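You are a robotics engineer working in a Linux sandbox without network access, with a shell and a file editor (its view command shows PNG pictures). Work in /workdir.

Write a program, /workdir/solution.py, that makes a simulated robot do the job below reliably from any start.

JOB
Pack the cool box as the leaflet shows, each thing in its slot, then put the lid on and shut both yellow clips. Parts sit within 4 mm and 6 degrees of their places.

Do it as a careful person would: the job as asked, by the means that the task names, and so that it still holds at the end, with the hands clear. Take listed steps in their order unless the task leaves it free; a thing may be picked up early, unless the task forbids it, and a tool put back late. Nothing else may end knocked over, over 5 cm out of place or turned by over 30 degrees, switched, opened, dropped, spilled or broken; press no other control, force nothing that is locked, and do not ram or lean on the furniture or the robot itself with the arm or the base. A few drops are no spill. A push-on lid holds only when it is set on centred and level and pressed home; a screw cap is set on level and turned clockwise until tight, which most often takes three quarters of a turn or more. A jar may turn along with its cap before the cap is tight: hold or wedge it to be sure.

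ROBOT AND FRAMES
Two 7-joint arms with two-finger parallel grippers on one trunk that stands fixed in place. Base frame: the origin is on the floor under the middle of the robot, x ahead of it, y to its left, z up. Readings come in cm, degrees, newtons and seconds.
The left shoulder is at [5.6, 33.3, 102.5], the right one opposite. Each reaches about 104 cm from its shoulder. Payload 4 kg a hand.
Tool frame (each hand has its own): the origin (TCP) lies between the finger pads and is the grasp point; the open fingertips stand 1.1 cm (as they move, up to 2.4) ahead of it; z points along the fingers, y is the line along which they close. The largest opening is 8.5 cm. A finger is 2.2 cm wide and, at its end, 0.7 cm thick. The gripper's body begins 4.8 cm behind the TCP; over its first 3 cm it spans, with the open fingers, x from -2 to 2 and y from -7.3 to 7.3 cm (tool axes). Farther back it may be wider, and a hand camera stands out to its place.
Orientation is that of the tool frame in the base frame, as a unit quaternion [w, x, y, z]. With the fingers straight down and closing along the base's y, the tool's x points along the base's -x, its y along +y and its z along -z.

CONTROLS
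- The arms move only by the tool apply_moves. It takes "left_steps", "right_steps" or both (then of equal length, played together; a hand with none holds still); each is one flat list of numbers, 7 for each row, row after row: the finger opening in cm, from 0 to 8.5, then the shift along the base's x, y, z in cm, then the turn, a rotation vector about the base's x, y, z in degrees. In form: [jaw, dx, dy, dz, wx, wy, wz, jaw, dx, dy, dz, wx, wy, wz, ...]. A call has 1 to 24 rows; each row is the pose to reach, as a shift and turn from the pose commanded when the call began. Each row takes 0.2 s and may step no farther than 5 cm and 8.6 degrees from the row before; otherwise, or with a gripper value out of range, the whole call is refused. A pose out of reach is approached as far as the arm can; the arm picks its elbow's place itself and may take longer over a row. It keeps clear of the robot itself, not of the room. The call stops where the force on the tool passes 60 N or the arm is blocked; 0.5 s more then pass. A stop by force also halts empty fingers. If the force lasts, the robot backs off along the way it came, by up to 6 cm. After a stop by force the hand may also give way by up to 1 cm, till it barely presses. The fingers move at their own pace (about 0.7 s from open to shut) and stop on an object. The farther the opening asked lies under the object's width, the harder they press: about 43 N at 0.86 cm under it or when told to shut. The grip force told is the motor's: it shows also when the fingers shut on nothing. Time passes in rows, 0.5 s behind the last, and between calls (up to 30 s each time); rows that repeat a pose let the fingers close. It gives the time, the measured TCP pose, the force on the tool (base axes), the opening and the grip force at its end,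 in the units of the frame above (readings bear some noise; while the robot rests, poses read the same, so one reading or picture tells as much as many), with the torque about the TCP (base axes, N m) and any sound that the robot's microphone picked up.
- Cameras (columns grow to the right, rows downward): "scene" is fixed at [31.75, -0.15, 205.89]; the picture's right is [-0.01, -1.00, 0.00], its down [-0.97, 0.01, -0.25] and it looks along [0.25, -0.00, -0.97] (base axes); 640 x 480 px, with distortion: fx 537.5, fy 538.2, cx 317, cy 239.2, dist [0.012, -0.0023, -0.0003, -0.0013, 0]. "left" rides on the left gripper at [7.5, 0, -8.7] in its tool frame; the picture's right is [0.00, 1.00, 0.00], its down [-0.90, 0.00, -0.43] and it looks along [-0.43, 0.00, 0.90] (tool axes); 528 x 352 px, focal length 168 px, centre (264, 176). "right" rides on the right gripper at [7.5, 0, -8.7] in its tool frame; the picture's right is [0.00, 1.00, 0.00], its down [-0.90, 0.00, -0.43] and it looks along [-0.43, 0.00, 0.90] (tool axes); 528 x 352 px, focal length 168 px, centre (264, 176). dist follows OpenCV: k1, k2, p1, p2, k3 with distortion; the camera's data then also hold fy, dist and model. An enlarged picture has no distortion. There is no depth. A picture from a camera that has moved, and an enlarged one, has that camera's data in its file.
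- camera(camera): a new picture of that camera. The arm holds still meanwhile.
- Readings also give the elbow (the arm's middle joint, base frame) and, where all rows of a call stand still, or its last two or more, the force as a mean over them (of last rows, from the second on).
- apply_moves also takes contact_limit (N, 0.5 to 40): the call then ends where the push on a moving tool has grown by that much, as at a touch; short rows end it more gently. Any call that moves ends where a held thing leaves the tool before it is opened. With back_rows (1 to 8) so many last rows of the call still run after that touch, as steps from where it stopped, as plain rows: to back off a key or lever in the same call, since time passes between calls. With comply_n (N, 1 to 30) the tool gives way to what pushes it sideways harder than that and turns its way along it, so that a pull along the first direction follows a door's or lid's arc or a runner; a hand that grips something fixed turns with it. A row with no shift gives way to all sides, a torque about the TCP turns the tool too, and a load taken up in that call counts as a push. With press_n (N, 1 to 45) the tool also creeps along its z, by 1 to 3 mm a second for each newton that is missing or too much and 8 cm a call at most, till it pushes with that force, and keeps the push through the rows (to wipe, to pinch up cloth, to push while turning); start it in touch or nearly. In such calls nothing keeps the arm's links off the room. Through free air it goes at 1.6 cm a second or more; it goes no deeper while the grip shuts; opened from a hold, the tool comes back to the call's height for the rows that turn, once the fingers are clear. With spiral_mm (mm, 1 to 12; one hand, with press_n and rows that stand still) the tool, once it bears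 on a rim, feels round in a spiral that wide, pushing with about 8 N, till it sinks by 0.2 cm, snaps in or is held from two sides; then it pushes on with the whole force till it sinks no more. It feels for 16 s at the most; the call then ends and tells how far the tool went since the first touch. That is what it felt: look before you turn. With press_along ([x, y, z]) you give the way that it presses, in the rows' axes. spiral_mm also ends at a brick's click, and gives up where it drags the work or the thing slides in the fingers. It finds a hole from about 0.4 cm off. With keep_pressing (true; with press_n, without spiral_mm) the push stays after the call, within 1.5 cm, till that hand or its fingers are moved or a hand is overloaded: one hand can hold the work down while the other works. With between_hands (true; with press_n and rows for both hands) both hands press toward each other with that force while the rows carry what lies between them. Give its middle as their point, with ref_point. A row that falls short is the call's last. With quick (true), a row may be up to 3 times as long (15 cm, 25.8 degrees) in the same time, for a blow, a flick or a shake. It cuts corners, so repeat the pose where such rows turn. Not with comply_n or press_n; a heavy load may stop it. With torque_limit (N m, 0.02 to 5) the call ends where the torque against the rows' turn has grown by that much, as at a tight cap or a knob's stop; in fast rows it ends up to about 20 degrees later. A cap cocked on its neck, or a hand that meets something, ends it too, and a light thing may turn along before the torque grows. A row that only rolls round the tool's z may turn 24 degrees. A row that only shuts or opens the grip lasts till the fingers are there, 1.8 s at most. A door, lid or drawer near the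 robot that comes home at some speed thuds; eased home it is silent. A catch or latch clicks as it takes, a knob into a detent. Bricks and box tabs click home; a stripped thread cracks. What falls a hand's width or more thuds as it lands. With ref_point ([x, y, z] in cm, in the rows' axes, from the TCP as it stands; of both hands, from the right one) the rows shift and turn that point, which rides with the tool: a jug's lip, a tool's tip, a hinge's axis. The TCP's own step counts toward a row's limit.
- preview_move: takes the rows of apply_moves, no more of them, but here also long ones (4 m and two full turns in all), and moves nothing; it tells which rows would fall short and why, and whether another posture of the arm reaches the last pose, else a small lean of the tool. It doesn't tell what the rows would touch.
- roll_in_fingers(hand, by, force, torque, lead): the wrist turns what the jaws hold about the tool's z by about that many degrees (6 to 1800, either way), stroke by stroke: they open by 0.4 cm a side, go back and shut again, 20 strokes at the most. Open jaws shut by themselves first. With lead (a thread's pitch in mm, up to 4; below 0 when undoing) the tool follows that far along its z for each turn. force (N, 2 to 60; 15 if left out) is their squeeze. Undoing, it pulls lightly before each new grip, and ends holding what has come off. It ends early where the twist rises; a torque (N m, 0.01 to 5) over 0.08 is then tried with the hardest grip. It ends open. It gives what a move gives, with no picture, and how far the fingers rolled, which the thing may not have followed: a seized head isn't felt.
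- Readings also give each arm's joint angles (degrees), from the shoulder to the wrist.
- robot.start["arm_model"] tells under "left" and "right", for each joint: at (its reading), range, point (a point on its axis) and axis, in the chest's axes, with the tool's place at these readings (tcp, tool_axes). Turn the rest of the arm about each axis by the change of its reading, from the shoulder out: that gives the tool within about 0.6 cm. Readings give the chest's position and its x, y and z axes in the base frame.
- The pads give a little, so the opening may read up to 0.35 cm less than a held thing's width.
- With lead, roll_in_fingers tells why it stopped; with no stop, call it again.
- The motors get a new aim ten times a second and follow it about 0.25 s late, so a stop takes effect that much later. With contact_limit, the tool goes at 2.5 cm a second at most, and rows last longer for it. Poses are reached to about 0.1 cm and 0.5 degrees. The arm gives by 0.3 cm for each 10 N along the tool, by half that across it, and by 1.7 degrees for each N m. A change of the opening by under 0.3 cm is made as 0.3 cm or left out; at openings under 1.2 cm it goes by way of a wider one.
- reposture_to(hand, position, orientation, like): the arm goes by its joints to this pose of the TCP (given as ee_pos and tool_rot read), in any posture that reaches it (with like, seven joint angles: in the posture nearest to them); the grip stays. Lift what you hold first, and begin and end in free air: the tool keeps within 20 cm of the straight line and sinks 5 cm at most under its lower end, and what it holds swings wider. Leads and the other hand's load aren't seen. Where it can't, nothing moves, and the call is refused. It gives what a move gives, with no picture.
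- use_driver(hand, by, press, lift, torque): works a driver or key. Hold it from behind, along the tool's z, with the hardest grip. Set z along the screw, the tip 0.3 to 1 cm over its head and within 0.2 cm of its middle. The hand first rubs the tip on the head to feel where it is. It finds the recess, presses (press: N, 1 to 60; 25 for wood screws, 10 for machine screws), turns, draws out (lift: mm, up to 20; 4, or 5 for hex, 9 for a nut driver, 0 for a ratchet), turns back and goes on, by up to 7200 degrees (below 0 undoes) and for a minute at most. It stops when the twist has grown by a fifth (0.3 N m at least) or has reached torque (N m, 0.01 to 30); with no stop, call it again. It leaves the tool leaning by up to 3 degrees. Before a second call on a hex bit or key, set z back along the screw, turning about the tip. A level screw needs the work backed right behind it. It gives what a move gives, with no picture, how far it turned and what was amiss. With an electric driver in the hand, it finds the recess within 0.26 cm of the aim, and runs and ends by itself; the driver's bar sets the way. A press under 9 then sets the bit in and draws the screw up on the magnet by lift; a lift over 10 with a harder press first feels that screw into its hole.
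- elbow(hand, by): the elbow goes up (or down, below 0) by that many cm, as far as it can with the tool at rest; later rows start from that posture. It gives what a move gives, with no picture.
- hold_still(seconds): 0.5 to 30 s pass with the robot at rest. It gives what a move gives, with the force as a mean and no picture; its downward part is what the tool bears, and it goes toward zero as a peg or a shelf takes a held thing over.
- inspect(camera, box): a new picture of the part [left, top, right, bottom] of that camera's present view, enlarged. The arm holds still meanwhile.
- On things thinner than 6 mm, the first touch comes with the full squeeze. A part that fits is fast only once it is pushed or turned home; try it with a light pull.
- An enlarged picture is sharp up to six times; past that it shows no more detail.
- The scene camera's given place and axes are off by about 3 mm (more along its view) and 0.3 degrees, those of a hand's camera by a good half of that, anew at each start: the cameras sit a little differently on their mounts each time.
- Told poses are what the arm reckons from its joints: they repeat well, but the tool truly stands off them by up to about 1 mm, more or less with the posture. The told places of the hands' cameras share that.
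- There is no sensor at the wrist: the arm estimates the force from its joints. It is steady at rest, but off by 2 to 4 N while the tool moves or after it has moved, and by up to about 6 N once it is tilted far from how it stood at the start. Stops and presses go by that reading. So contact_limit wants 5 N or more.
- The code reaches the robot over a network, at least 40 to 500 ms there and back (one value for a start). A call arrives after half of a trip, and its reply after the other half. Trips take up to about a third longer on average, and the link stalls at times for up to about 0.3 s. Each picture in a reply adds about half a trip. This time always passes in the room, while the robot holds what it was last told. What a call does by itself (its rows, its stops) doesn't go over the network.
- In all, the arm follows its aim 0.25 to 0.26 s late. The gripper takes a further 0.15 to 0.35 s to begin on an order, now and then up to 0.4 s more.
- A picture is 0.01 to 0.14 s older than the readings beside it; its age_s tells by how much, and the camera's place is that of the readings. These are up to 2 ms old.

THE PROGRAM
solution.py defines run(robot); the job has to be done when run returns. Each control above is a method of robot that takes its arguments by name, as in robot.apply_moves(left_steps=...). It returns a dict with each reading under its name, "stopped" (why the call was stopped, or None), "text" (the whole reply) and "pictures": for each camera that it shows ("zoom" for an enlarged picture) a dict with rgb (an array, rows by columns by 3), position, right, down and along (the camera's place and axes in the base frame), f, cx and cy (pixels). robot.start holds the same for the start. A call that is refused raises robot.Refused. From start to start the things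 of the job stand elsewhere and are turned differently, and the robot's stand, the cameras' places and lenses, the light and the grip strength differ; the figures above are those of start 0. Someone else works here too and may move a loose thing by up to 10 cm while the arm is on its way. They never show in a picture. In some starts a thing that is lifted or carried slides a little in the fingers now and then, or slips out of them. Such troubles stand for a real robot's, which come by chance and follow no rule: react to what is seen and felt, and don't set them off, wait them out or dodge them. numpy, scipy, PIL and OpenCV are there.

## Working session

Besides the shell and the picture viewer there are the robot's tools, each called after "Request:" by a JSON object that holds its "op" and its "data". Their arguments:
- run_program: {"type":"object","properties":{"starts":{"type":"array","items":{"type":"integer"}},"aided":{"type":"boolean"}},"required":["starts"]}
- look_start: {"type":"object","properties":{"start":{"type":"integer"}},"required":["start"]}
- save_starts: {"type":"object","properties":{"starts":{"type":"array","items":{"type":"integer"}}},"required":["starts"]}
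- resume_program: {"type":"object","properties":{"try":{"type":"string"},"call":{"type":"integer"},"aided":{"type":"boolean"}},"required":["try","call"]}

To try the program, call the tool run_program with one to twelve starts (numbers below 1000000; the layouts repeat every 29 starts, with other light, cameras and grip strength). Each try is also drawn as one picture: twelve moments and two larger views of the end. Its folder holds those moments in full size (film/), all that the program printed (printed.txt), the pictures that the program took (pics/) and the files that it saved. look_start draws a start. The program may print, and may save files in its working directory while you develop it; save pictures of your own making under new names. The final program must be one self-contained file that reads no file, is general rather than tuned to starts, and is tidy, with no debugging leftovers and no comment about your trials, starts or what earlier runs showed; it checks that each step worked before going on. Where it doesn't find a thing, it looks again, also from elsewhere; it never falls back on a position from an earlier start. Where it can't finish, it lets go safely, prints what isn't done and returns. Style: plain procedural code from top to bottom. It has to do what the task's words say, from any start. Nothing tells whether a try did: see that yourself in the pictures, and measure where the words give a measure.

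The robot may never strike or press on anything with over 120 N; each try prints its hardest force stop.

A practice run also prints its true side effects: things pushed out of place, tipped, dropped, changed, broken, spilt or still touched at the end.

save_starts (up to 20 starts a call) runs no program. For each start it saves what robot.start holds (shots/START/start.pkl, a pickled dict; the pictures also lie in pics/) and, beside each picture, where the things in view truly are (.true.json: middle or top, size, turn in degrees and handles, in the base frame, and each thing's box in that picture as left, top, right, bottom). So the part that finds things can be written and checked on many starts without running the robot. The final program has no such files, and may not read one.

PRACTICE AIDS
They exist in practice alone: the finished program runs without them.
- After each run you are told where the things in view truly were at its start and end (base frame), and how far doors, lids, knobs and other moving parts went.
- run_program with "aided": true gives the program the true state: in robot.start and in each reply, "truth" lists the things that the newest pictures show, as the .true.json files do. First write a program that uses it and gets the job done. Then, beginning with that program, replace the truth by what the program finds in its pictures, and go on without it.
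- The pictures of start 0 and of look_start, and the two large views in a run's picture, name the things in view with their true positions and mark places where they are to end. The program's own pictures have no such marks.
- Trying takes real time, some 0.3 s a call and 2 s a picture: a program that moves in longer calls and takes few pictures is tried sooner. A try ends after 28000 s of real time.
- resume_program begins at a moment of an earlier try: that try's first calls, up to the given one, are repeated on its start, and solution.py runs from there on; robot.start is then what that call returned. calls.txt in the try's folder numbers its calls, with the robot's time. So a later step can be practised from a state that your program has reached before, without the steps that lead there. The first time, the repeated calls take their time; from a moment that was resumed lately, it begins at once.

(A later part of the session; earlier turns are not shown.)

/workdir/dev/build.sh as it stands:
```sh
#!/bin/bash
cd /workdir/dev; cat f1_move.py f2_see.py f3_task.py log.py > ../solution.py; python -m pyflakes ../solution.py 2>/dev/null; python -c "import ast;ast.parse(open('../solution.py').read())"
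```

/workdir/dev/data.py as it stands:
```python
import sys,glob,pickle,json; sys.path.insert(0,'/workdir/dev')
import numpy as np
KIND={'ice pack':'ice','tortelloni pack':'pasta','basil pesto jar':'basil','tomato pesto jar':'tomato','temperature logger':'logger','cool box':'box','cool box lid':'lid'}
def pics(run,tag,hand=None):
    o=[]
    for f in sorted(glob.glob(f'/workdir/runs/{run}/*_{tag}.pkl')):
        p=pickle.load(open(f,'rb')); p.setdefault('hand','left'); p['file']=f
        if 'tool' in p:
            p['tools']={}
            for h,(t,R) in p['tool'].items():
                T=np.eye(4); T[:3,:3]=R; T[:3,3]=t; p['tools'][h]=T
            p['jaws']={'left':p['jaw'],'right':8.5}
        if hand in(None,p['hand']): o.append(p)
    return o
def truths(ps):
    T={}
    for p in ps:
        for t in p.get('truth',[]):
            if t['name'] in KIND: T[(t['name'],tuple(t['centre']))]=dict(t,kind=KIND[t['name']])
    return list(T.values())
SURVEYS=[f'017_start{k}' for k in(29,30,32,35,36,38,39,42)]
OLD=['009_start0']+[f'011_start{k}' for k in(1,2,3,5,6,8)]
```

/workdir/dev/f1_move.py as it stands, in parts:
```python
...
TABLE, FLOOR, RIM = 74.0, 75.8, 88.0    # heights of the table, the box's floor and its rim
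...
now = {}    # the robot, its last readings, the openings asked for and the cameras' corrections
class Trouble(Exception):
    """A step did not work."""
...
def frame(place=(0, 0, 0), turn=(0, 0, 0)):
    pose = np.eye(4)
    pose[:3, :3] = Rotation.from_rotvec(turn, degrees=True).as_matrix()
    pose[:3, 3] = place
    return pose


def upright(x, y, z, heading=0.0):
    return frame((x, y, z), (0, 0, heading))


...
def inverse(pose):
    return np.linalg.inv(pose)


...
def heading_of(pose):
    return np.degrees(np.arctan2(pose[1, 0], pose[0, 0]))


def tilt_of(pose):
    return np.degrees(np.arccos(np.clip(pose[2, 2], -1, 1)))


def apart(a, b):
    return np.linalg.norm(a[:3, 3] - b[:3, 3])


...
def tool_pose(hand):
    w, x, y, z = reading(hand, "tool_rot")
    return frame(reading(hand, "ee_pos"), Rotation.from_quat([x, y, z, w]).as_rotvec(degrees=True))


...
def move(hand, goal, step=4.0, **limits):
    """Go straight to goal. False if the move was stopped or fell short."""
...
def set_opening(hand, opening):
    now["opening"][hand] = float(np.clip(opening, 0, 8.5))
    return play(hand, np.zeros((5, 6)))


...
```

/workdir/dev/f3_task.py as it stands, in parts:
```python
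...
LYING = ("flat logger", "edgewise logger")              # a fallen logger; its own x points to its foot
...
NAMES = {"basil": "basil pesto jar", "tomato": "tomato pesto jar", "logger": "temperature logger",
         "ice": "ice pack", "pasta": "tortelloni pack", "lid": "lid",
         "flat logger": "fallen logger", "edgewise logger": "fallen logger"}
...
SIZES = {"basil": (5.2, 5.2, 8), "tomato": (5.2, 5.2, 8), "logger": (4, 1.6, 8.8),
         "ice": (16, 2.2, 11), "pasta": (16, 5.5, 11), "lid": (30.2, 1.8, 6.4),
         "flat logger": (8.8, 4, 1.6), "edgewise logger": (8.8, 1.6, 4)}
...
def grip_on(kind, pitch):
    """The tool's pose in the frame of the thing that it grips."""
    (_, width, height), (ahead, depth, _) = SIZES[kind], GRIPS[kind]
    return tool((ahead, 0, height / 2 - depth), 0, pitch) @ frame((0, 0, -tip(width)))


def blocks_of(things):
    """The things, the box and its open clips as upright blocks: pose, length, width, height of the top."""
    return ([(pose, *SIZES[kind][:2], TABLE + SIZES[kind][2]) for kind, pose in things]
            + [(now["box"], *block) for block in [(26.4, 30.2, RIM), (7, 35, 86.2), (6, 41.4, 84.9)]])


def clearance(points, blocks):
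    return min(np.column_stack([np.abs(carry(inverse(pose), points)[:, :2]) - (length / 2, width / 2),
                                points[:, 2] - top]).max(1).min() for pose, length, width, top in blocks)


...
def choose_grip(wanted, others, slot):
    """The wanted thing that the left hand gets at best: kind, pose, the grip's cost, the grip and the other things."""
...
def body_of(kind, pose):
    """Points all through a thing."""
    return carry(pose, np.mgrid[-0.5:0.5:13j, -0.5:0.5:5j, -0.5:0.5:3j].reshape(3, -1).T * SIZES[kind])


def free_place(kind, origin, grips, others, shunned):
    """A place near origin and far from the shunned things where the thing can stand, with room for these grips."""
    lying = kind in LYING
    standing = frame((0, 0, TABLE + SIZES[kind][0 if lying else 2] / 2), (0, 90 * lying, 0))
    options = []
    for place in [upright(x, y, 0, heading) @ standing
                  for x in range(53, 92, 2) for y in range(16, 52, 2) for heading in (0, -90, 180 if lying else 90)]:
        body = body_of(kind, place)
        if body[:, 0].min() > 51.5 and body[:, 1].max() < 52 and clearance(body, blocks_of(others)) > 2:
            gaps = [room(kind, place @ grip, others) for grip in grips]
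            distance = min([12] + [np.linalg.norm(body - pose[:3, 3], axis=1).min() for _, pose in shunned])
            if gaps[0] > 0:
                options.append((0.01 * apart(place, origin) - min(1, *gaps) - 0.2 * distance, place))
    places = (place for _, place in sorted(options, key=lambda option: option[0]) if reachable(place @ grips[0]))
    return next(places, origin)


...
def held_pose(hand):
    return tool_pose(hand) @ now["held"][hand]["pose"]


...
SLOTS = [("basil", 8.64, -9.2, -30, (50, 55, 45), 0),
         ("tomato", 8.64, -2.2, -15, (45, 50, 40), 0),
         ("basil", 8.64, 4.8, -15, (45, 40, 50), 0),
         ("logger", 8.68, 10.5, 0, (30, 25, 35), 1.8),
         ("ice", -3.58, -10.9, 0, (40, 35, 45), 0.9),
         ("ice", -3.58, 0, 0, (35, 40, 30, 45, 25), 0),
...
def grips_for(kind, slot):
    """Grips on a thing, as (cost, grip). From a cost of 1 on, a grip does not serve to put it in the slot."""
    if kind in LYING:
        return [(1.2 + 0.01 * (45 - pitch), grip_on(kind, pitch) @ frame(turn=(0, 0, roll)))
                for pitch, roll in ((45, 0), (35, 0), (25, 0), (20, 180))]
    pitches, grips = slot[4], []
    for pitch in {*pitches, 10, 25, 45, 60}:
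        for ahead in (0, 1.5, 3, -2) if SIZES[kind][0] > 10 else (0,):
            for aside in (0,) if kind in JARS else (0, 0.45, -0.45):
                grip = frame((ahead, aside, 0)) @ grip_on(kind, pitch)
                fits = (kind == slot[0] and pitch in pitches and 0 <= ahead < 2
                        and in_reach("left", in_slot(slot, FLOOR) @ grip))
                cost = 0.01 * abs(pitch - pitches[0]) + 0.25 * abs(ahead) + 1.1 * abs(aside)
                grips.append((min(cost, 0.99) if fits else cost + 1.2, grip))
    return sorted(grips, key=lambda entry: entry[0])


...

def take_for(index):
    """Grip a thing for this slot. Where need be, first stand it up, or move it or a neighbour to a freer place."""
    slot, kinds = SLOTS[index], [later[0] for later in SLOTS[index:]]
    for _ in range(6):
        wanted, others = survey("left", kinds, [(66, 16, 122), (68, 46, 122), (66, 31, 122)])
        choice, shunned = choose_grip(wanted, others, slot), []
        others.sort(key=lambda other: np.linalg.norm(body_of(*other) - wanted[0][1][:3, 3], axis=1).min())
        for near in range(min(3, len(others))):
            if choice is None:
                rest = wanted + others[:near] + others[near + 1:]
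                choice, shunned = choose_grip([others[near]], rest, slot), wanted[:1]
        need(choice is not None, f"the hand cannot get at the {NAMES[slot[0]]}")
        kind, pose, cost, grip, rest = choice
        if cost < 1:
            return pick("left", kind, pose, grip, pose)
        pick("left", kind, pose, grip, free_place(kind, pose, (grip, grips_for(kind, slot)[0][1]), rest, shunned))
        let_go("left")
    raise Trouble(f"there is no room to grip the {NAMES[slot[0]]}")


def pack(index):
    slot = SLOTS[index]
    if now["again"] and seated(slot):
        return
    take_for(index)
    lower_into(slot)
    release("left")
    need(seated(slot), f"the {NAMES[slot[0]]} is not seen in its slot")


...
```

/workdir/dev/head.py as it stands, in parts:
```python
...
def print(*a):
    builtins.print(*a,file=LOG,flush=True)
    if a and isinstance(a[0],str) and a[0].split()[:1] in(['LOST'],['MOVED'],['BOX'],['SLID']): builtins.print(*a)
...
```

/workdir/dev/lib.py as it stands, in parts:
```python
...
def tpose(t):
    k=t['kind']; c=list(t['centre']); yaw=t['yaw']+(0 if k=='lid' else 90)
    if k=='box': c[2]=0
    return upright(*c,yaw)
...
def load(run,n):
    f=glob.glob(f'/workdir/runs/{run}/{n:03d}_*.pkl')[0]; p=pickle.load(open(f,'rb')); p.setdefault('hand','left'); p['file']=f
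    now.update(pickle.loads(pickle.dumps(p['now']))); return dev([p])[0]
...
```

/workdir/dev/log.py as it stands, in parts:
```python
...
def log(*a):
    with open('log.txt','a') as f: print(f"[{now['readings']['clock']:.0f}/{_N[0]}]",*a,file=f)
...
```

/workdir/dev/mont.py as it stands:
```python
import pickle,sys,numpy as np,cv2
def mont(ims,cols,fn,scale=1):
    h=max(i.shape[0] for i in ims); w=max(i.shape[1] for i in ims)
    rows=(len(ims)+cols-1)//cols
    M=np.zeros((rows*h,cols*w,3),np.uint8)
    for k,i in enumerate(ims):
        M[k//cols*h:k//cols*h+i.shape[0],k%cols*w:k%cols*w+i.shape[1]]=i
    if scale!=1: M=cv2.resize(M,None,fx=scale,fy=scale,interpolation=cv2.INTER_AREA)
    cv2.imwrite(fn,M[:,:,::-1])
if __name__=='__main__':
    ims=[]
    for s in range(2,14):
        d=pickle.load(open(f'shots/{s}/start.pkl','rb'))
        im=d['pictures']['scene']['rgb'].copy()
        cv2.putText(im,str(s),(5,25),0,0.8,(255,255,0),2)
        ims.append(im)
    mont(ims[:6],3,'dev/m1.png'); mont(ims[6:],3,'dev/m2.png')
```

```bash
cd /workdir/dev; cat > t_fall.py <<'E'
from lib import *
import lib,types,sys,json
rng=np.random.default_rng(int(sys.argv[1]))
W={}
def survey(hand,kinds,places):
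    base=lambda k:k.split()[-1]
    return [t for t in W['t'] if base(t[0])==kinds[0]],[t for t in W['t'] if base(t[0])!=kinds[0]]
def pick(hand,kind,pose,grip,home):
    i=int(np.argmin([apart(p,pose) for k,p in W['t']])); W['log'].append((kind,pose[:2,3].round().tolist(),home[:2,3].round().tolist(),round(heading_of(home@frame(turn=(0,-90*(kind in LYING),0)))),round(180-tilt_of(grip))))
    if kind in LYING and tilt_of(home)>45:
        h=np.degrees(np.arctan2(home[1,1],home[0,1]))-(90 if kind[0]=='e' else 0); W['t'][i]=('logger',upright(*home[:3,3],h))
    else: W['t'][i]=(kind,home)
def let_go(hand): pass
lib.survey=survey; lib.pick=pick; lib.let_go=let_go
ok=n=0
for s in range(15):
    st=pickle.load(open(f'/workdir/shots/{s}/start.pkl','rb')); now['robot']=types.SimpleNamespace(start=st)
    T=json.load(open(f'/workdir/shots/{s}/pics/000_scene.true.json')); T=T if isinstance(T,list) else T['things']
    T=[dict(t,kind=KIND[t['name']]) for t in T if t['name'] in KIND]
    now['box']=[tpose(t) for t in T if t['kind']=='box'][0]
    things=[(t['kind'],tpose(t)) for t in T if t['kind'] in('ice','pasta')]
    L=[tpose(t) for t in T if t['kind']=='logger']
    if not L or len(things)<5: print(s,'incomplete'); continue
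    for rep in range(2):
        while True:
            kind=LYING[rng.integers(2)]; h=heading_of(L[0])+(90 if kind[0]=='f' else 0)+180*rng.integers(2)+rng.normal(0,25)
            pose=upright(*L[0][:2,3],TABLE+SIZES[kind][2]/2,h)@frame((-rng.uniform(1,7),rng.normal(0,1),0))
            if clearance(body_of(kind,pose),blocks_of(things))>0.1 and pose[1,3]<54: break
        W['t']=things+[(kind,pose)]; W['log']=[]; t0=time.time(); res='ok'
        try: take_for(3)
        except Trouble as t: res=str(t)
        n+=1; ok+=res=='ok'
        print(s,round(heading_of(pose)),res,W['log'],round(time.time()-t0))
print(ok,n)
E
(python3 t_fall.py 0 > /tmp/a.txt & python3 t_fall.py 1 > /tmp/b.txt; wait); cat /tmp/a.txt /tmp/b.txt | tr -d "'" | sed 's/\.0//g; s/ logger/L/g'
```

```text
0 102 ok [(ice, [64, 29], [63, 22], 0, 30), (edgewiseL, [61, 41], [65, 38], 180, 20), (logger, [65, 38], [65, 38], 0, 30)] 2
0 73 ok [(ice, [64, 29], [63, 22], 0, 30), (edgewiseL, [59, 36], [63, 36], 180, 25), (logger, [63, 36], [63, 36], 0, 30)] 1
1 173 there is no room to grip the temperatureL [(pasta, [75, 38], [85, 38], 0, 30), (ice, [78, 48], [85, 48], 0, 30), (ice, [63, 25], [61, 24], -90, 30), (ice, [85, 48], [85, 48], 0, 30), (ice, [85, 48], [85, 48], 0, 30), (ice, [85, 48], [85, 48], 0, 30)] 4
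1 35 ok [(flatL, [58, 43], [59, 44], -90, 45), (logger, [59, 44], [59, 44], 0, 30)] 1
2 -90 ok [(edgewiseL, [61, 47], [59, 48], 180, 45), (logger, [59, 48], [59, 48], 0, 30)] 1
2 -17 ok [(flatL, [55, 46], [55, 46], 180, 45), (logger, [55, 46], [55, 46], -90, 30)] 1
3 -101 ok [(pasta, [75, 36], [85, 36], 0, 30), (ice, [62, 29], [63, 30], 0, 30), (ice, [77, 48], [85, 50], 0, 30), (edgewiseL, [66, 44], [65, 44], 180, 20), (logger, [65, 44], [65, 44], 0, 30)] 3
3 103 there is no room to grip the temperatureL [(ice, [62, 29], [63, 26], 0, 30), (pasta, [75, 36], [85, 36], 0, 30), (ice, [63, 26], [63, 26], 0, 30), (ice, [63, 26], [63, 26], 0, 30), (ice, [63, 26], [63, 26], 0, 30), (ice, [63, 26], [63, 26], 0, 30)] 4
4 -80 ok [(edgewiseL, [59, 44], [59, 44], 180, 45), (logger, [59, 44], [59, 44], 0, 30)] 1
4 -126 ok [(edgewiseL, [61, 43], [63, 44], 180, 20), (logger, [63, 44], [63, 44], 0, 30)] 1
5 -97 there is no room to grip the temperatureL [(pasta, [81, 37], [55, 36], -90, 30), (ice, [63, 29], [61, 24], 90, 30), (ice, [66, 48], [87, 50], 0, 30), (pasta, [75, 30], [89, 30], 0, 30), (ice, [61, 24], [61, 24], 90, 30), (ice, [61, 24], [61, 24], 90, 30)] 4
5 -16 there is no room to grip the temperatureL [(ice, [63, 29], [63, 22], 0, 30), (pasta, [75, 30], [85, 48], 0, 30), (pasta, [81, 37], [87, 38], 0, 30), (ice, [66, 48], [53, 42], -90, 30), (ice, [53, 42], [53, 42], -90, 30), (ice, [53, 42], [53, 42], -90, 30)] 4
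6 -7 ok [(flatL, [60, 46], [59, 46], 180, 45), (logger, [59, 46], [59, 46], -90, 30)] 1
6 52 ok [(ice, [62, 28], [55, 20], -90, 30), (flatL, [59, 41], [61, 44], 180, 25), (logger, [61, 44], [61, 44], -90, 30)] 2
7 -52 ok [(edgewiseL, [57, 44], [57, 44], 180, 45), (logger, [57, 44], [57, 44], 0, 30)] 1
7 25 ok [(flatL, [56, 36], [59, 36], 180, 45), (logger, [59, 36], [59, 36], -90, 30)] 1
8 -13 ok [(flatL, [70, 41], [69, 42], 180, 45), (logger, [69, 42], [69, 42], -90, 30)] 1
8 -95 there is no room to grip the temperatureL [(pasta, [87, 37], [57, 38], -90, 30), (ice, [77, 49], [53, 18], -90, 30), (pasta, [74, 29], [87, 28], 0, 30), (pasta, [87, 28], [87, 28], 0, 30), (pasta, [87, 28], [87, 28], 0, 30), (pasta, [87, 28], [87, 28], 0, 30)] 3
9 -74 ok [(edgewiseL, [59, 49], [59, 48], -90, 45), (logger, [59, 48], [59, 48], -90, 30)] 1
9 93 ok [(ice, [65, 26], [83, 50], 0, 30), (edgewiseL, [60, 38], [61, 38], -90, 45), (logger, [61, 38], [61, 38], -90, 30)] 2
10 7 ok [(flatL, [59, 41], [59, 42], 180, 45), (logger, [59, 42], [59, 42], -90, 30)] 1
10 68 ok [(ice, [62, 28], [61, 22], 0, 30), (edgewiseL, [62, 40], [63, 42], 180, 20), (logger, [63, 42], [63, 42], 0, 30)] 2
11 -80 ok [(edgewiseL, [64, 39], [65, 40], 180, 20), (logger, [65, 40], [65, 40], 0, 30)] 1
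11 -137 there is no room to grip the temperatureL [(ice, [65, 26], [61, 24], 0, 30), (pasta, [80, 37], [85, 38], 0, 25), (pasta, [79, 29], [81, 28], 0, 30), (ice, [75, 48], [81, 50], 0, 30), (pasta, [81, 28], [81, 28], 0, 30), (pasta, [81, 28], [81, 28], 0, 30)] 3
12 -8 ok [(flatL, [62, 45], [61, 44], 180, 45), (logger, [61, 44], [61, 44], -90, 30)] 1
12 -31 ok [(flatL, [61, 47], [61, 48], 180, 45), (logger, [61, 48], [61, 48], -90, 30)] 1
13 96 ok [(ice, [63, 29], [87, 16], 0, 30), (edgewiseL, [56, 33], [55, 34], -90, 35), (logger, [55, 34], [55, 34], -90, 30)] 2
13 111 ok [(ice, [63, 29], [87, 16], 0, 30), (edgewiseL, [57, 32], [57, 34], -90, 35), (logger, [57, 34], [57, 34], -90, 30)] 2
14 -59 ok [(edgewiseL, [62, 52], [61, 50], 180, 45), (logger, [61, 50], [61, 50], 0, 30)] 1
14 46 ok [(pasta, [76, 37], [55, 26], -90, 30), (ice, [63, 29], [83, 38], 0, 30), (edgewiseL, [63, 45], [63, 44], 180, 25), (logger, [63, 44], [63, 44], 0, 30)] 2
24 30
0 26 ok [(flatL, [55, 40], [55, 42], -90, 35), (logger, [55, 42], [55, 42], 0, 30)] 1
0 -172 there is no room to grip the temperatureL [(ice, [64, 29], [63, 22], 0, 30), (ice, [68, 48], [83, 50], 0, 30), (pasta, [78, 37], [85, 38], 0, 30), (pasta, [75, 29], [89, 28], 0, 30), (pasta, [85, 38], [85, 38], 0, 30), (pasta, [85, 38], [85, 38], 0, 30)] 3
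1 44 ok [(edgewiseL, [60, 43], [59, 42], 180, 45), (logger, [59, 42], [59, 42], 0, 30)] 1
1 -84 ok [(edgewiseL, [61, 47], [61, 48], 180, 45), (logger, [61, 48], [61, 48], 0, 30)] 1
2 35 ok [(edgewiseL, [59, 42], [59, 42], 180, 45), (logger, [59, 42], [59, 42], 0, 30)] 1
2 59 ok [(ice, [62, 30], [61, 26], 0, 30), (edgewiseL, [60, 40], [63, 40], 180, 25), (logger, [63, 40], [63, 40], 0, 30)] 1
3 -86 ok [(edgewiseL, [62, 47], [61, 46], 180, 45), (logger, [61, 46], [61, 46], 0, 30)] 1
3 -105 there is no room to grip the temperatureL [(ice, [77, 48], [85, 50], 0, 30), (pasta, [75, 36], [83, 36], 0, 30), (ice, [62, 29], [63, 30], 0, 30), (ice, [85, 50], [85, 50], 0, 30), (ice, [85, 50], [85, 50], 0, 30), (ice, [85, 50], [85, 50], 0, 30)] 4
4 -78 ok [(edgewiseL, [61, 43], [61, 44], 180, 45), (logger, [61, 44], [61, 44], 0, 30)] 1
4 -2 ok [(flatL, [58, 41], [59, 40], 180, 45), (logger, [59, 40], [59, 40], -90, 30)] 1
5 -79 ok [(pasta, [81, 37], [89, 38], 0, 30), (ice, [63, 29], [59, 24], -90, 30), (ice, [66, 48], [53, 42], -90, 30), (edgewiseL, [69, 40], [73, 40], 180, 45), (logger, [73, 40], [73, 40], 0, 30)] 3
5 -97 ok [(ice, [63, 29], [59, 24], -90, 30), (ice, [66, 48], [53, 42], -90, 30), (edgewiseL, [68, 42], [81, 48], 180, 20), (logger, [81, 48], [81, 48], 0, 30)] 2
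6 42 ok [(ice, [62, 28], [55, 22], -90, 30), (flatL, [61, 43], [61, 42], 180, 45), (logger, [61, 42], [61, 42], -90, 30)] 2
6 30 ok [(pasta, [76, 38], [85, 38], 0, 30), (ice, [62, 28], [55, 24], -90, 30), (flatL, [64, 43], [63, 42], 180, 25), (logger, [63, 42], [63, 42], -90, 30)] 2
7 -4 ok [(flatL, [60, 40], [61, 40], 180, 45), (logger, [61, 40], [61, 40], -90, 30)] 1
7 11 ok [(flatL, [58, 39], [61, 40], 180, 35), (logger, [61, 40], [61, 40], -90, 30)] 1
8 -93 there is no room to grip the temperatureL [(pasta, [87, 37], [57, 38], -90, 30), (ice, [77, 49], [61, 50], 0, 30), (pasta, [74, 29], [87, 26], 0, 30), (ice, [61, 50], [61, 50], 0, 30), (ice, [61, 50], [61, 50], 0, 30), (ice, [61, 50], [61, 50], 0, 30)] 3
8 9 ok [(pasta, [74, 29], [87, 26], 0, 30), (pasta, [87, 37], [55, 38], -90, 30), (ice, [63, 25], [53, 18], -90, 30), (flatL, [71, 38], [69, 46], -90, 25), (logger, [69, 46], [69, 46], 0, 30)] 3
9 156 there is no room to grip the temperatureL [(ice, [74, 46], [83, 50], 0, 30), (pasta, [78, 38], [85, 38], 0, 30), (ice, [65, 26], [57, 24], -90, 30), (ice, [83, 50], [83, 50], 0, 30), (ice, [83, 50], [83, 50], 0, 30), (ice, [83, 50], [83, 50], 0, 30)] 4
9 36 ok [(flatL, [59, 43], [59, 42], 180, 45), (logger, [59, 42], [59, 42], -90, 30)] 1
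10 71 ok [(ice, [62, 28], [61, 22], 0, 30), (edgewiseL, [61, 40], [61, 40], 180, 35), (logger, [61, 40], [61, 40], 0, 30)] 2
10 -172 there is no room to grip the temperatureL [(pasta, [76, 37], [55, 36], -90, 30), (ice, [67, 49], [89, 36], 0, 30), (ice, [62, 28], [61, 24], 90, 30), (pasta, [74, 29], [75, 28], 0, 30), (ice, [89, 36], [89, 36], 0, 30), (ice, [89, 36], [89, 36], 0, 30)] 3
11 85 ok [(ice, [65, 26], [61, 22], 0, 30), (edgewiseL, [64, 35], [63, 36], 180, 25), (logger, [63, 36], [63, 36], 0, 30)] 2
11 -92 ok [(edgewiseL, [64, 41], [65, 42], 180, 20), (logger, [65, 42], [65, 42], 0, 30)] 1
12 -120 there is no room to grip the temperatureL [(ice, [76, 45], [87, 50], 0, 30), (pasta, [74, 38], [85, 38], 0, 30), (ice, [62, 29], [63, 28], -90, 30), (ice, [87, 50], [87, 50], 0, 30), (ice, [87, 50], [87, 50], 0, 30), (ice, [87, 50], [87, 50], 0, 30)] 4
12 3 ok [(flatL, [63, 46], [63, 46], 180, 45), (logger, [63, 46], [63, 46], -90, 30)] 1
13 -49 ok [(flatL, [55, 36], [57, 40], 180, 45), (logger, [57, 40], [57, 40], -90, 30)] 1
13 -110 ok [(ice, [63, 29], [87, 16], 0, 30), (pasta, [74, 38], [81, 40], 0, 30), (ice, [66, 48], [75, 50], 0, 30), (flatL, [59, 40], [59, 40], -90, 25), (logger, [59, 40], [59, 40], 0, 30)] 3
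14 -177 there is no room to grip the temperatureL [(pasta, [76, 37], [55, 26], -90, 30), (ice, [79, 46], [85, 50], 0, 30), (ice, [63, 29], [85, 38], 0, 30), (ice, [85, 50], [85, 50], 0, 30), (ice, [85, 50], [85, 50], 0, 30), (ice, [85, 50], [85, 50], 0, 30)] 3
14 -100 there is no room to grip the temperatureL [(ice, [79, 46], [83, 46], 0, 30), (ice, [83, 46], [83, 46], 0, 30), (ice, [83, 46], [83, 46], 0, 30), (ice, [83, 46], [83, 46], 0, 30), (ice, [83, 46], [83, 46], 0, 30), (ice, [83, 46], [83, 46], 0, 30)] 4
22 30
```

```bash
cd /workdir/dev; python3 - <<'E'
s=open('f3_task.py').read()
s=s.replace('''        return [(1.2 + 0.01 * (45 - pitch), grip_on(kind, pitch) @ frame(turn=(0, 0, roll)))
                for pitch, roll in ((45, 0), (35, 0), (25, 0), (20, 180))]
''','''        return [(cost + 0.01 * (45 - pitch), frame(turn=(0, 0, end)) @ grip_on(kind, pitch) @ frame(turn=(0, 0, roll)))
                for cost, end in ((1.2, 0), (3, 180)) for pitch, roll in ((45, 0), (35, 0), (25, 0), (20, 180))]
''')
s=s.replace('''    lying = kind in LYING
    standing = frame((0, 0, TABLE + SIZES[kind][0 if lying else 2] / 2), (0, 90 * lying, 0))
    options = []
    for place in [upright(x, y, 0, heading) @ standing
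                  for x in range(53, 92, 2) for y in range(16, 52, 2) for heading in (0, -90, 180 if lying else 90)]:
''','''    on_foot = kind in LYING and grips[0][0, 2] > 0
    resting = frame((0, 0, TABLE + SIZES[kind][0 if on_foot else 2] / 2), (0, 90 * on_foot, 0))
    options = []
    for place in [upright(x, y, 0, heading) @ resting
                  for x in range(53, 92, 2) for y in range(16, 52, 2) for heading in (0, -90, 90, 180)]:
''')
s=s.replace('''    """A place near origin and far from the shunned things where the thing can stand, with room for these grips."""''','''    """A place near origin and far from the shunned things, with room for the thing and these grips on it.

    A fallen logger is stood on its foot there if the first grip comes from its other end.
    """''')
a=s.index('def take_for('); b=s.index('def pack(')
s=s[:a]+'''def move_aside(choice, slot, shunned=()):
    """Put the chosen thing down at a freer place. False if there is none."""
    kind, pose, _, grip, rest = choice
    place = free_place(kind, pose, (grip, grips_for(kind, slot)[0][1]), rest, shunned)
    if place is None or shunned and apart(place, pose) < 2:
        return False
    pick("left", kind, pose, grip, place)
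    let_go("left")
    return True


def make_room(wanted, others, slot):
    """Move a neighbour away from the wanted thing: the nearest of those that alone keep the hand off."""
    options = []
    for index, other in enumerate(others):
        rest = others[:index] + others[index + 1:]
        distance = np.linalg.norm(body_of(*other) - wanted[0][1][:3, 3], axis=1).min()
        options.append((distance + 100 * (choose_grip(wanted, rest, slot) is None), other, rest))
    for _, other, rest in sorted(options, key=lambda option: option[0]):
        choice = choose_grip([other], wanted + rest, slot)
        if choice and move_aside(choice, slot, wanted[:1]):
            return True
    return False


def take_for(index):
    """Grip a thing for this slot. Where need be, first stand it up, or move it or a neighbour aside."""
    slot, kinds = SLOTS[index], [later[0] for later in SLOTS[index:]]
    for _ in range(7):
        wanted, others = survey("left", kinds, [(66, 16, 122), (68, 46, 122), (66, 31, 122)])
        choice = choose_grip(wanted, others, slot)
        if choice and choice[2] < 1:
            kind, pose, _, grip, _ = choice
            return pick("left", kind, pose, grip, pose)
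        if not (choice and move_aside(choice, slot) or make_room(wanted, others, slot)):
            break
    raise Trouble(f"the hand cannot get at the {NAMES[slot[0]]}")


'''+s[b:]
s=s.replace("return next(places, origin)","return next(places, None)")
open('f3_task.py','w').write(s)
E
(python3 t_fall.py 0 > /tmp/a.txt & python3 t_fall.py 1 > /tmp/b.txt; wait); cat /tmp/a.txt /tmp/b.txt | tr -d "'" | sed 's/\.0//g; s/ logger/L/g' | grep -v -E "ok \[\((edge|flat)[^)]*\), \(logger[^)]*\)\]"
```

```text
0 102 ok [(ice, [64, 29], [63, 22], 0, 30), (edgewiseL, [61, 41], [65, 38], 180, 20), (logger, [65, 38], [65, 38], 0, 30)] 2
0 73 ok [(ice, [64, 29], [63, 22], 0, 30), (edgewiseL, [59, 36], [63, 36], 180, 25), (logger, [63, 36], [63, 36], 0, 30)] 2
1 173 ok [(flatL, [65, 44], [55, 46], -90, 45), (flatL, [55, 46], [55, 46], -90, 45), (logger, [55, 46], [55, 46], 0, 30)] 2
3 -101 ok [(ice, [77, 48], [85, 50], 0, 30), (edgewiseL, [66, 44], [65, 44], 180, 20), (logger, [65, 44], [65, 44], 0, 30)] 2
3 103 ok [(edgewiseL, [64, 39], [53, 38], -90, 45), (edgewiseL, [53, 38], [53, 38], -90, 45), (logger, [53, 38], [53, 38], -90, 30)] 2
5 -97 ok [(pasta, [81, 37], [55, 36], -90, 30), (ice, [63, 29], [61, 24], 90, 30), (pasta, [75, 30], [89, 30], 0, 30), (edgewiseL, [71, 40], [69, 34], 90, 25), (edgewiseL, [69, 34], [71, 36], -90, 45), (logger, [71, 36], [71, 36], -90, 30)] 5
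5 -16 ok [(ice, [63, 29], [63, 22], 0, 30), (ice, [66, 48], [81, 50], 0, 30), (flatL, [66, 40], [65, 40], 90, 45), (logger, [65, 40], [65, 40], 0, 30)] 3
6 52 ok [(flatL, [59, 41], [55, 46], -90, 25), (flatL, [55, 46], [55, 46], -90, 45), (logger, [55, 46], [55, 46], 0, 30)] 2
8 -95 the hand cannot get at the temperatureL [(pasta, [87, 37], [57, 38], -90, 30), (pasta, [74, 29], [87, 28], 0, 30), (edgewiseL, [74, 42], [69, 36], 90, 35), (edgewiseL, [69, 36], [71, 34], 90, 25), (edgewiseL, [71, 34], [71, 34], 90, 25), (edgewiseL, [71, 34], [71, 34], 90, 25), (edgewiseL, [71, 34], [71, 34], 90, 25)] 6
9 93 ok [(edgewiseL, [60, 38], [55, 38], 90, 20), (edgewiseL, [55, 38], [55, 38], -90, 45), (logger, [55, 38], [55, 38], -90, 30)] 2
10 68 ok [(ice, [62, 28], [61, 22], 0, 30), (edgewiseL, [62, 40], [53, 36], 90, 20), (logger, [53, 36], [53, 36], -90, 30)] 2
11 -137 ok [(edgewiseL, [64, 39], [57, 44], -90, 45), (edgewiseL, [57, 44], [57, 44], -90, 45), (logger, [57, 44], [57, 44], -90, 30)] 3
13 96 ok [(edgewiseL, [56, 33], [53, 34], -90, 35), (edgewiseL, [53, 34], [53, 34], -90, 45), (logger, [53, 34], [53, 34], -90, 30)] 2
13 111 ok [(edgewiseL, [57, 32], [53, 46], -90, 45), (edgewiseL, [53, 46], [53, 46], -90, 45), (logger, [53, 46], [53, 46], 90, 30)] 2
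14 46 ok [(ice, [63, 29], [55, 26], -90, 30), (edgewiseL, [63, 45], [63, 44], 90, 25), (logger, [63, 44], [63, 44], -90, 30)] 2
29 30
0 -172 ok [(flatL, [65, 42], [55, 46], 90, 45), (flatL, [55, 46], [55, 46], 180, 45), (logger, [55, 46], [55, 46], 90, 30)] 2
2 59 ok [(edgewiseL, [60, 40], [53, 40], -90, 20), (edgewiseL, [53, 40], [53, 40], -90, 45), (logger, [53, 40], [53, 40], -90, 30)] 2
3 -105 ok [(ice, [77, 48], [85, 50], 0, 30), (pasta, [75, 36], [83, 36], 0, 30), (pasta, [82, 27], [55, 28], -90, 30), (ice, [62, 29], [69, 30], 0, 30), (edgewiseL, [65, 46], [63, 46], -90, 25), (edgewiseL, [63, 46], [63, 46], 90, 45), (logger, [63, 46], [63, 46], -90, 30)] 10
5 -79 ok [(ice, [66, 48], [55, 42], -90, 30), (edgewiseL, [69, 40], [67, 42], 90, 45), (logger, [67, 42], [67, 42], -90, 30)] 2
5 -97 ok [(ice, [63, 29], [59, 24], -90, 30), (edgewiseL, [68, 42], [53, 46], -90, 20), (edgewiseL, [53, 46], [53, 46], -90, 45), (logger, [53, 46], [53, 46], 90, 30)] 3
6 42 ok [(ice, [62, 28], [55, 22], -90, 30), (flatL, [61, 43], [61, 42], 90, 45), (logger, [61, 42], [61, 42], 0, 30)] 2
6 30 ok [(ice, [62, 28], [55, 24], -90, 30), (flatL, [64, 43], [63, 42], 90, 25), (logger, [63, 42], [63, 42], 0, 30)] 2
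8 -93 the hand cannot get at the temperatureL [(pasta, [87, 37], [57, 38], -90, 30), (ice, [77, 49], [61, 50], 0, 30), (pasta, [74, 29], [87, 26], 0, 30)] 5
8 9 ok [(ice, [63, 25], [59, 24], -90, 25), (flatL, [71, 38], [71, 40], 180, 45), (logger, [71, 40], [71, 40], 90, 30)] 2
9 156 ok [(flatL, [64, 43], [55, 46], -90, 45), (flatL, [55, 46], [55, 46], -90, 45), (logger, [55, 46], [55, 46], 0, 30)] 2
10 71 ok [(ice, [62, 28], [61, 22], 0, 30), (edgewiseL, [61, 40], [61, 40], 180, 35), (logger, [61, 40], [61, 40], 0, 30)] 2
10 -172 the hand cannot get at the temperatureL [(ice, [67, 49], [57, 42], -90, 30), (pasta, [76, 37], [55, 22], 90, 30), (ice, [62, 28], [89, 36], 0, 30)] 7
11 85 ok [(edgewiseL, [64, 35], [55, 36], -90, 25), (edgewiseL, [55, 36], [55, 36], -90, 45), (logger, [55, 36], [55, 36], -90, 30)] 3
12 -120 the hand cannot get at the temperatureL [(ice, [76, 45], [87, 50], 0, 30), (pasta, [74, 38], [85, 38], 0, 30), (ice, [76, 21], [57, 26], -90, 25)] 9
13 -110 ok [(ice, [63, 29], [87, 16], 0, 30), (flatL, [59, 40], [55, 34], -90, 45), (flatL, [55, 34], [55, 40], -90, 25), (logger, [55, 40], [55, 40], 0, 30)] 3
14 -177 ok [(flatL, [66, 45], [55, 34], -90, 45), (flatL, [55, 34], [55, 36], 90, 45), (logger, [55, 36], [55, 36], 0, 30)] 2
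14 -100 ok [(edgewiseL, [64, 51], [55, 46], -90, 25), (edgewiseL, [55, 46], [55, 46], -90, 45), (logger, [55, 46], [55, 46], -90, 30)] 2
27 30
```

```bash
cd /workdir/dev; cat > x_fall.py <<'E'

_carry_over=carry_over; _done=[0]
def carry_over(hand,pose):
    if now['held'][hand]['kind']=='logger' and not _done[0]:
        _done[0]=1; rng=np.random.default_rng(int(now['readings']['clock']*100))
        t=tool_pose(hand); move(hand,frame((0,0,3))@t,2.0); h=held_pose(hand)
        a=[(0,-32,0),(0,32,0),(20,0,0),(-20,0,0),(14,-10,0)][rng.integers(5)]
        move(hand,frame((0,0,1))@h@frame((0,0,2.5),a)@frame((0,0,-2.5))@inverse(now['held'][hand]['pose']),1.0,contact_limit=8)
        set_opening(hand,3.2); move(hand,frame((0,0,8))@tool_pose(hand),2.0); set_opening(hand,0.4); log('DROPPED',a)
    return _carry_over(hand,pose)
_pack=pack
def pack(index):
    if index>3: raise SystemExit
    return _pack(index)
_run=run
def run(robot):
    try: _run(robot)
    except SystemExit: pass
E
cat f1_move.py f2_see.py f3_task.py log.py x_fall.py > ../solution.py; python3 -c "import ast;ast.parse(open('/workdir/solution.py').read())"
```

```text
(no output)
```

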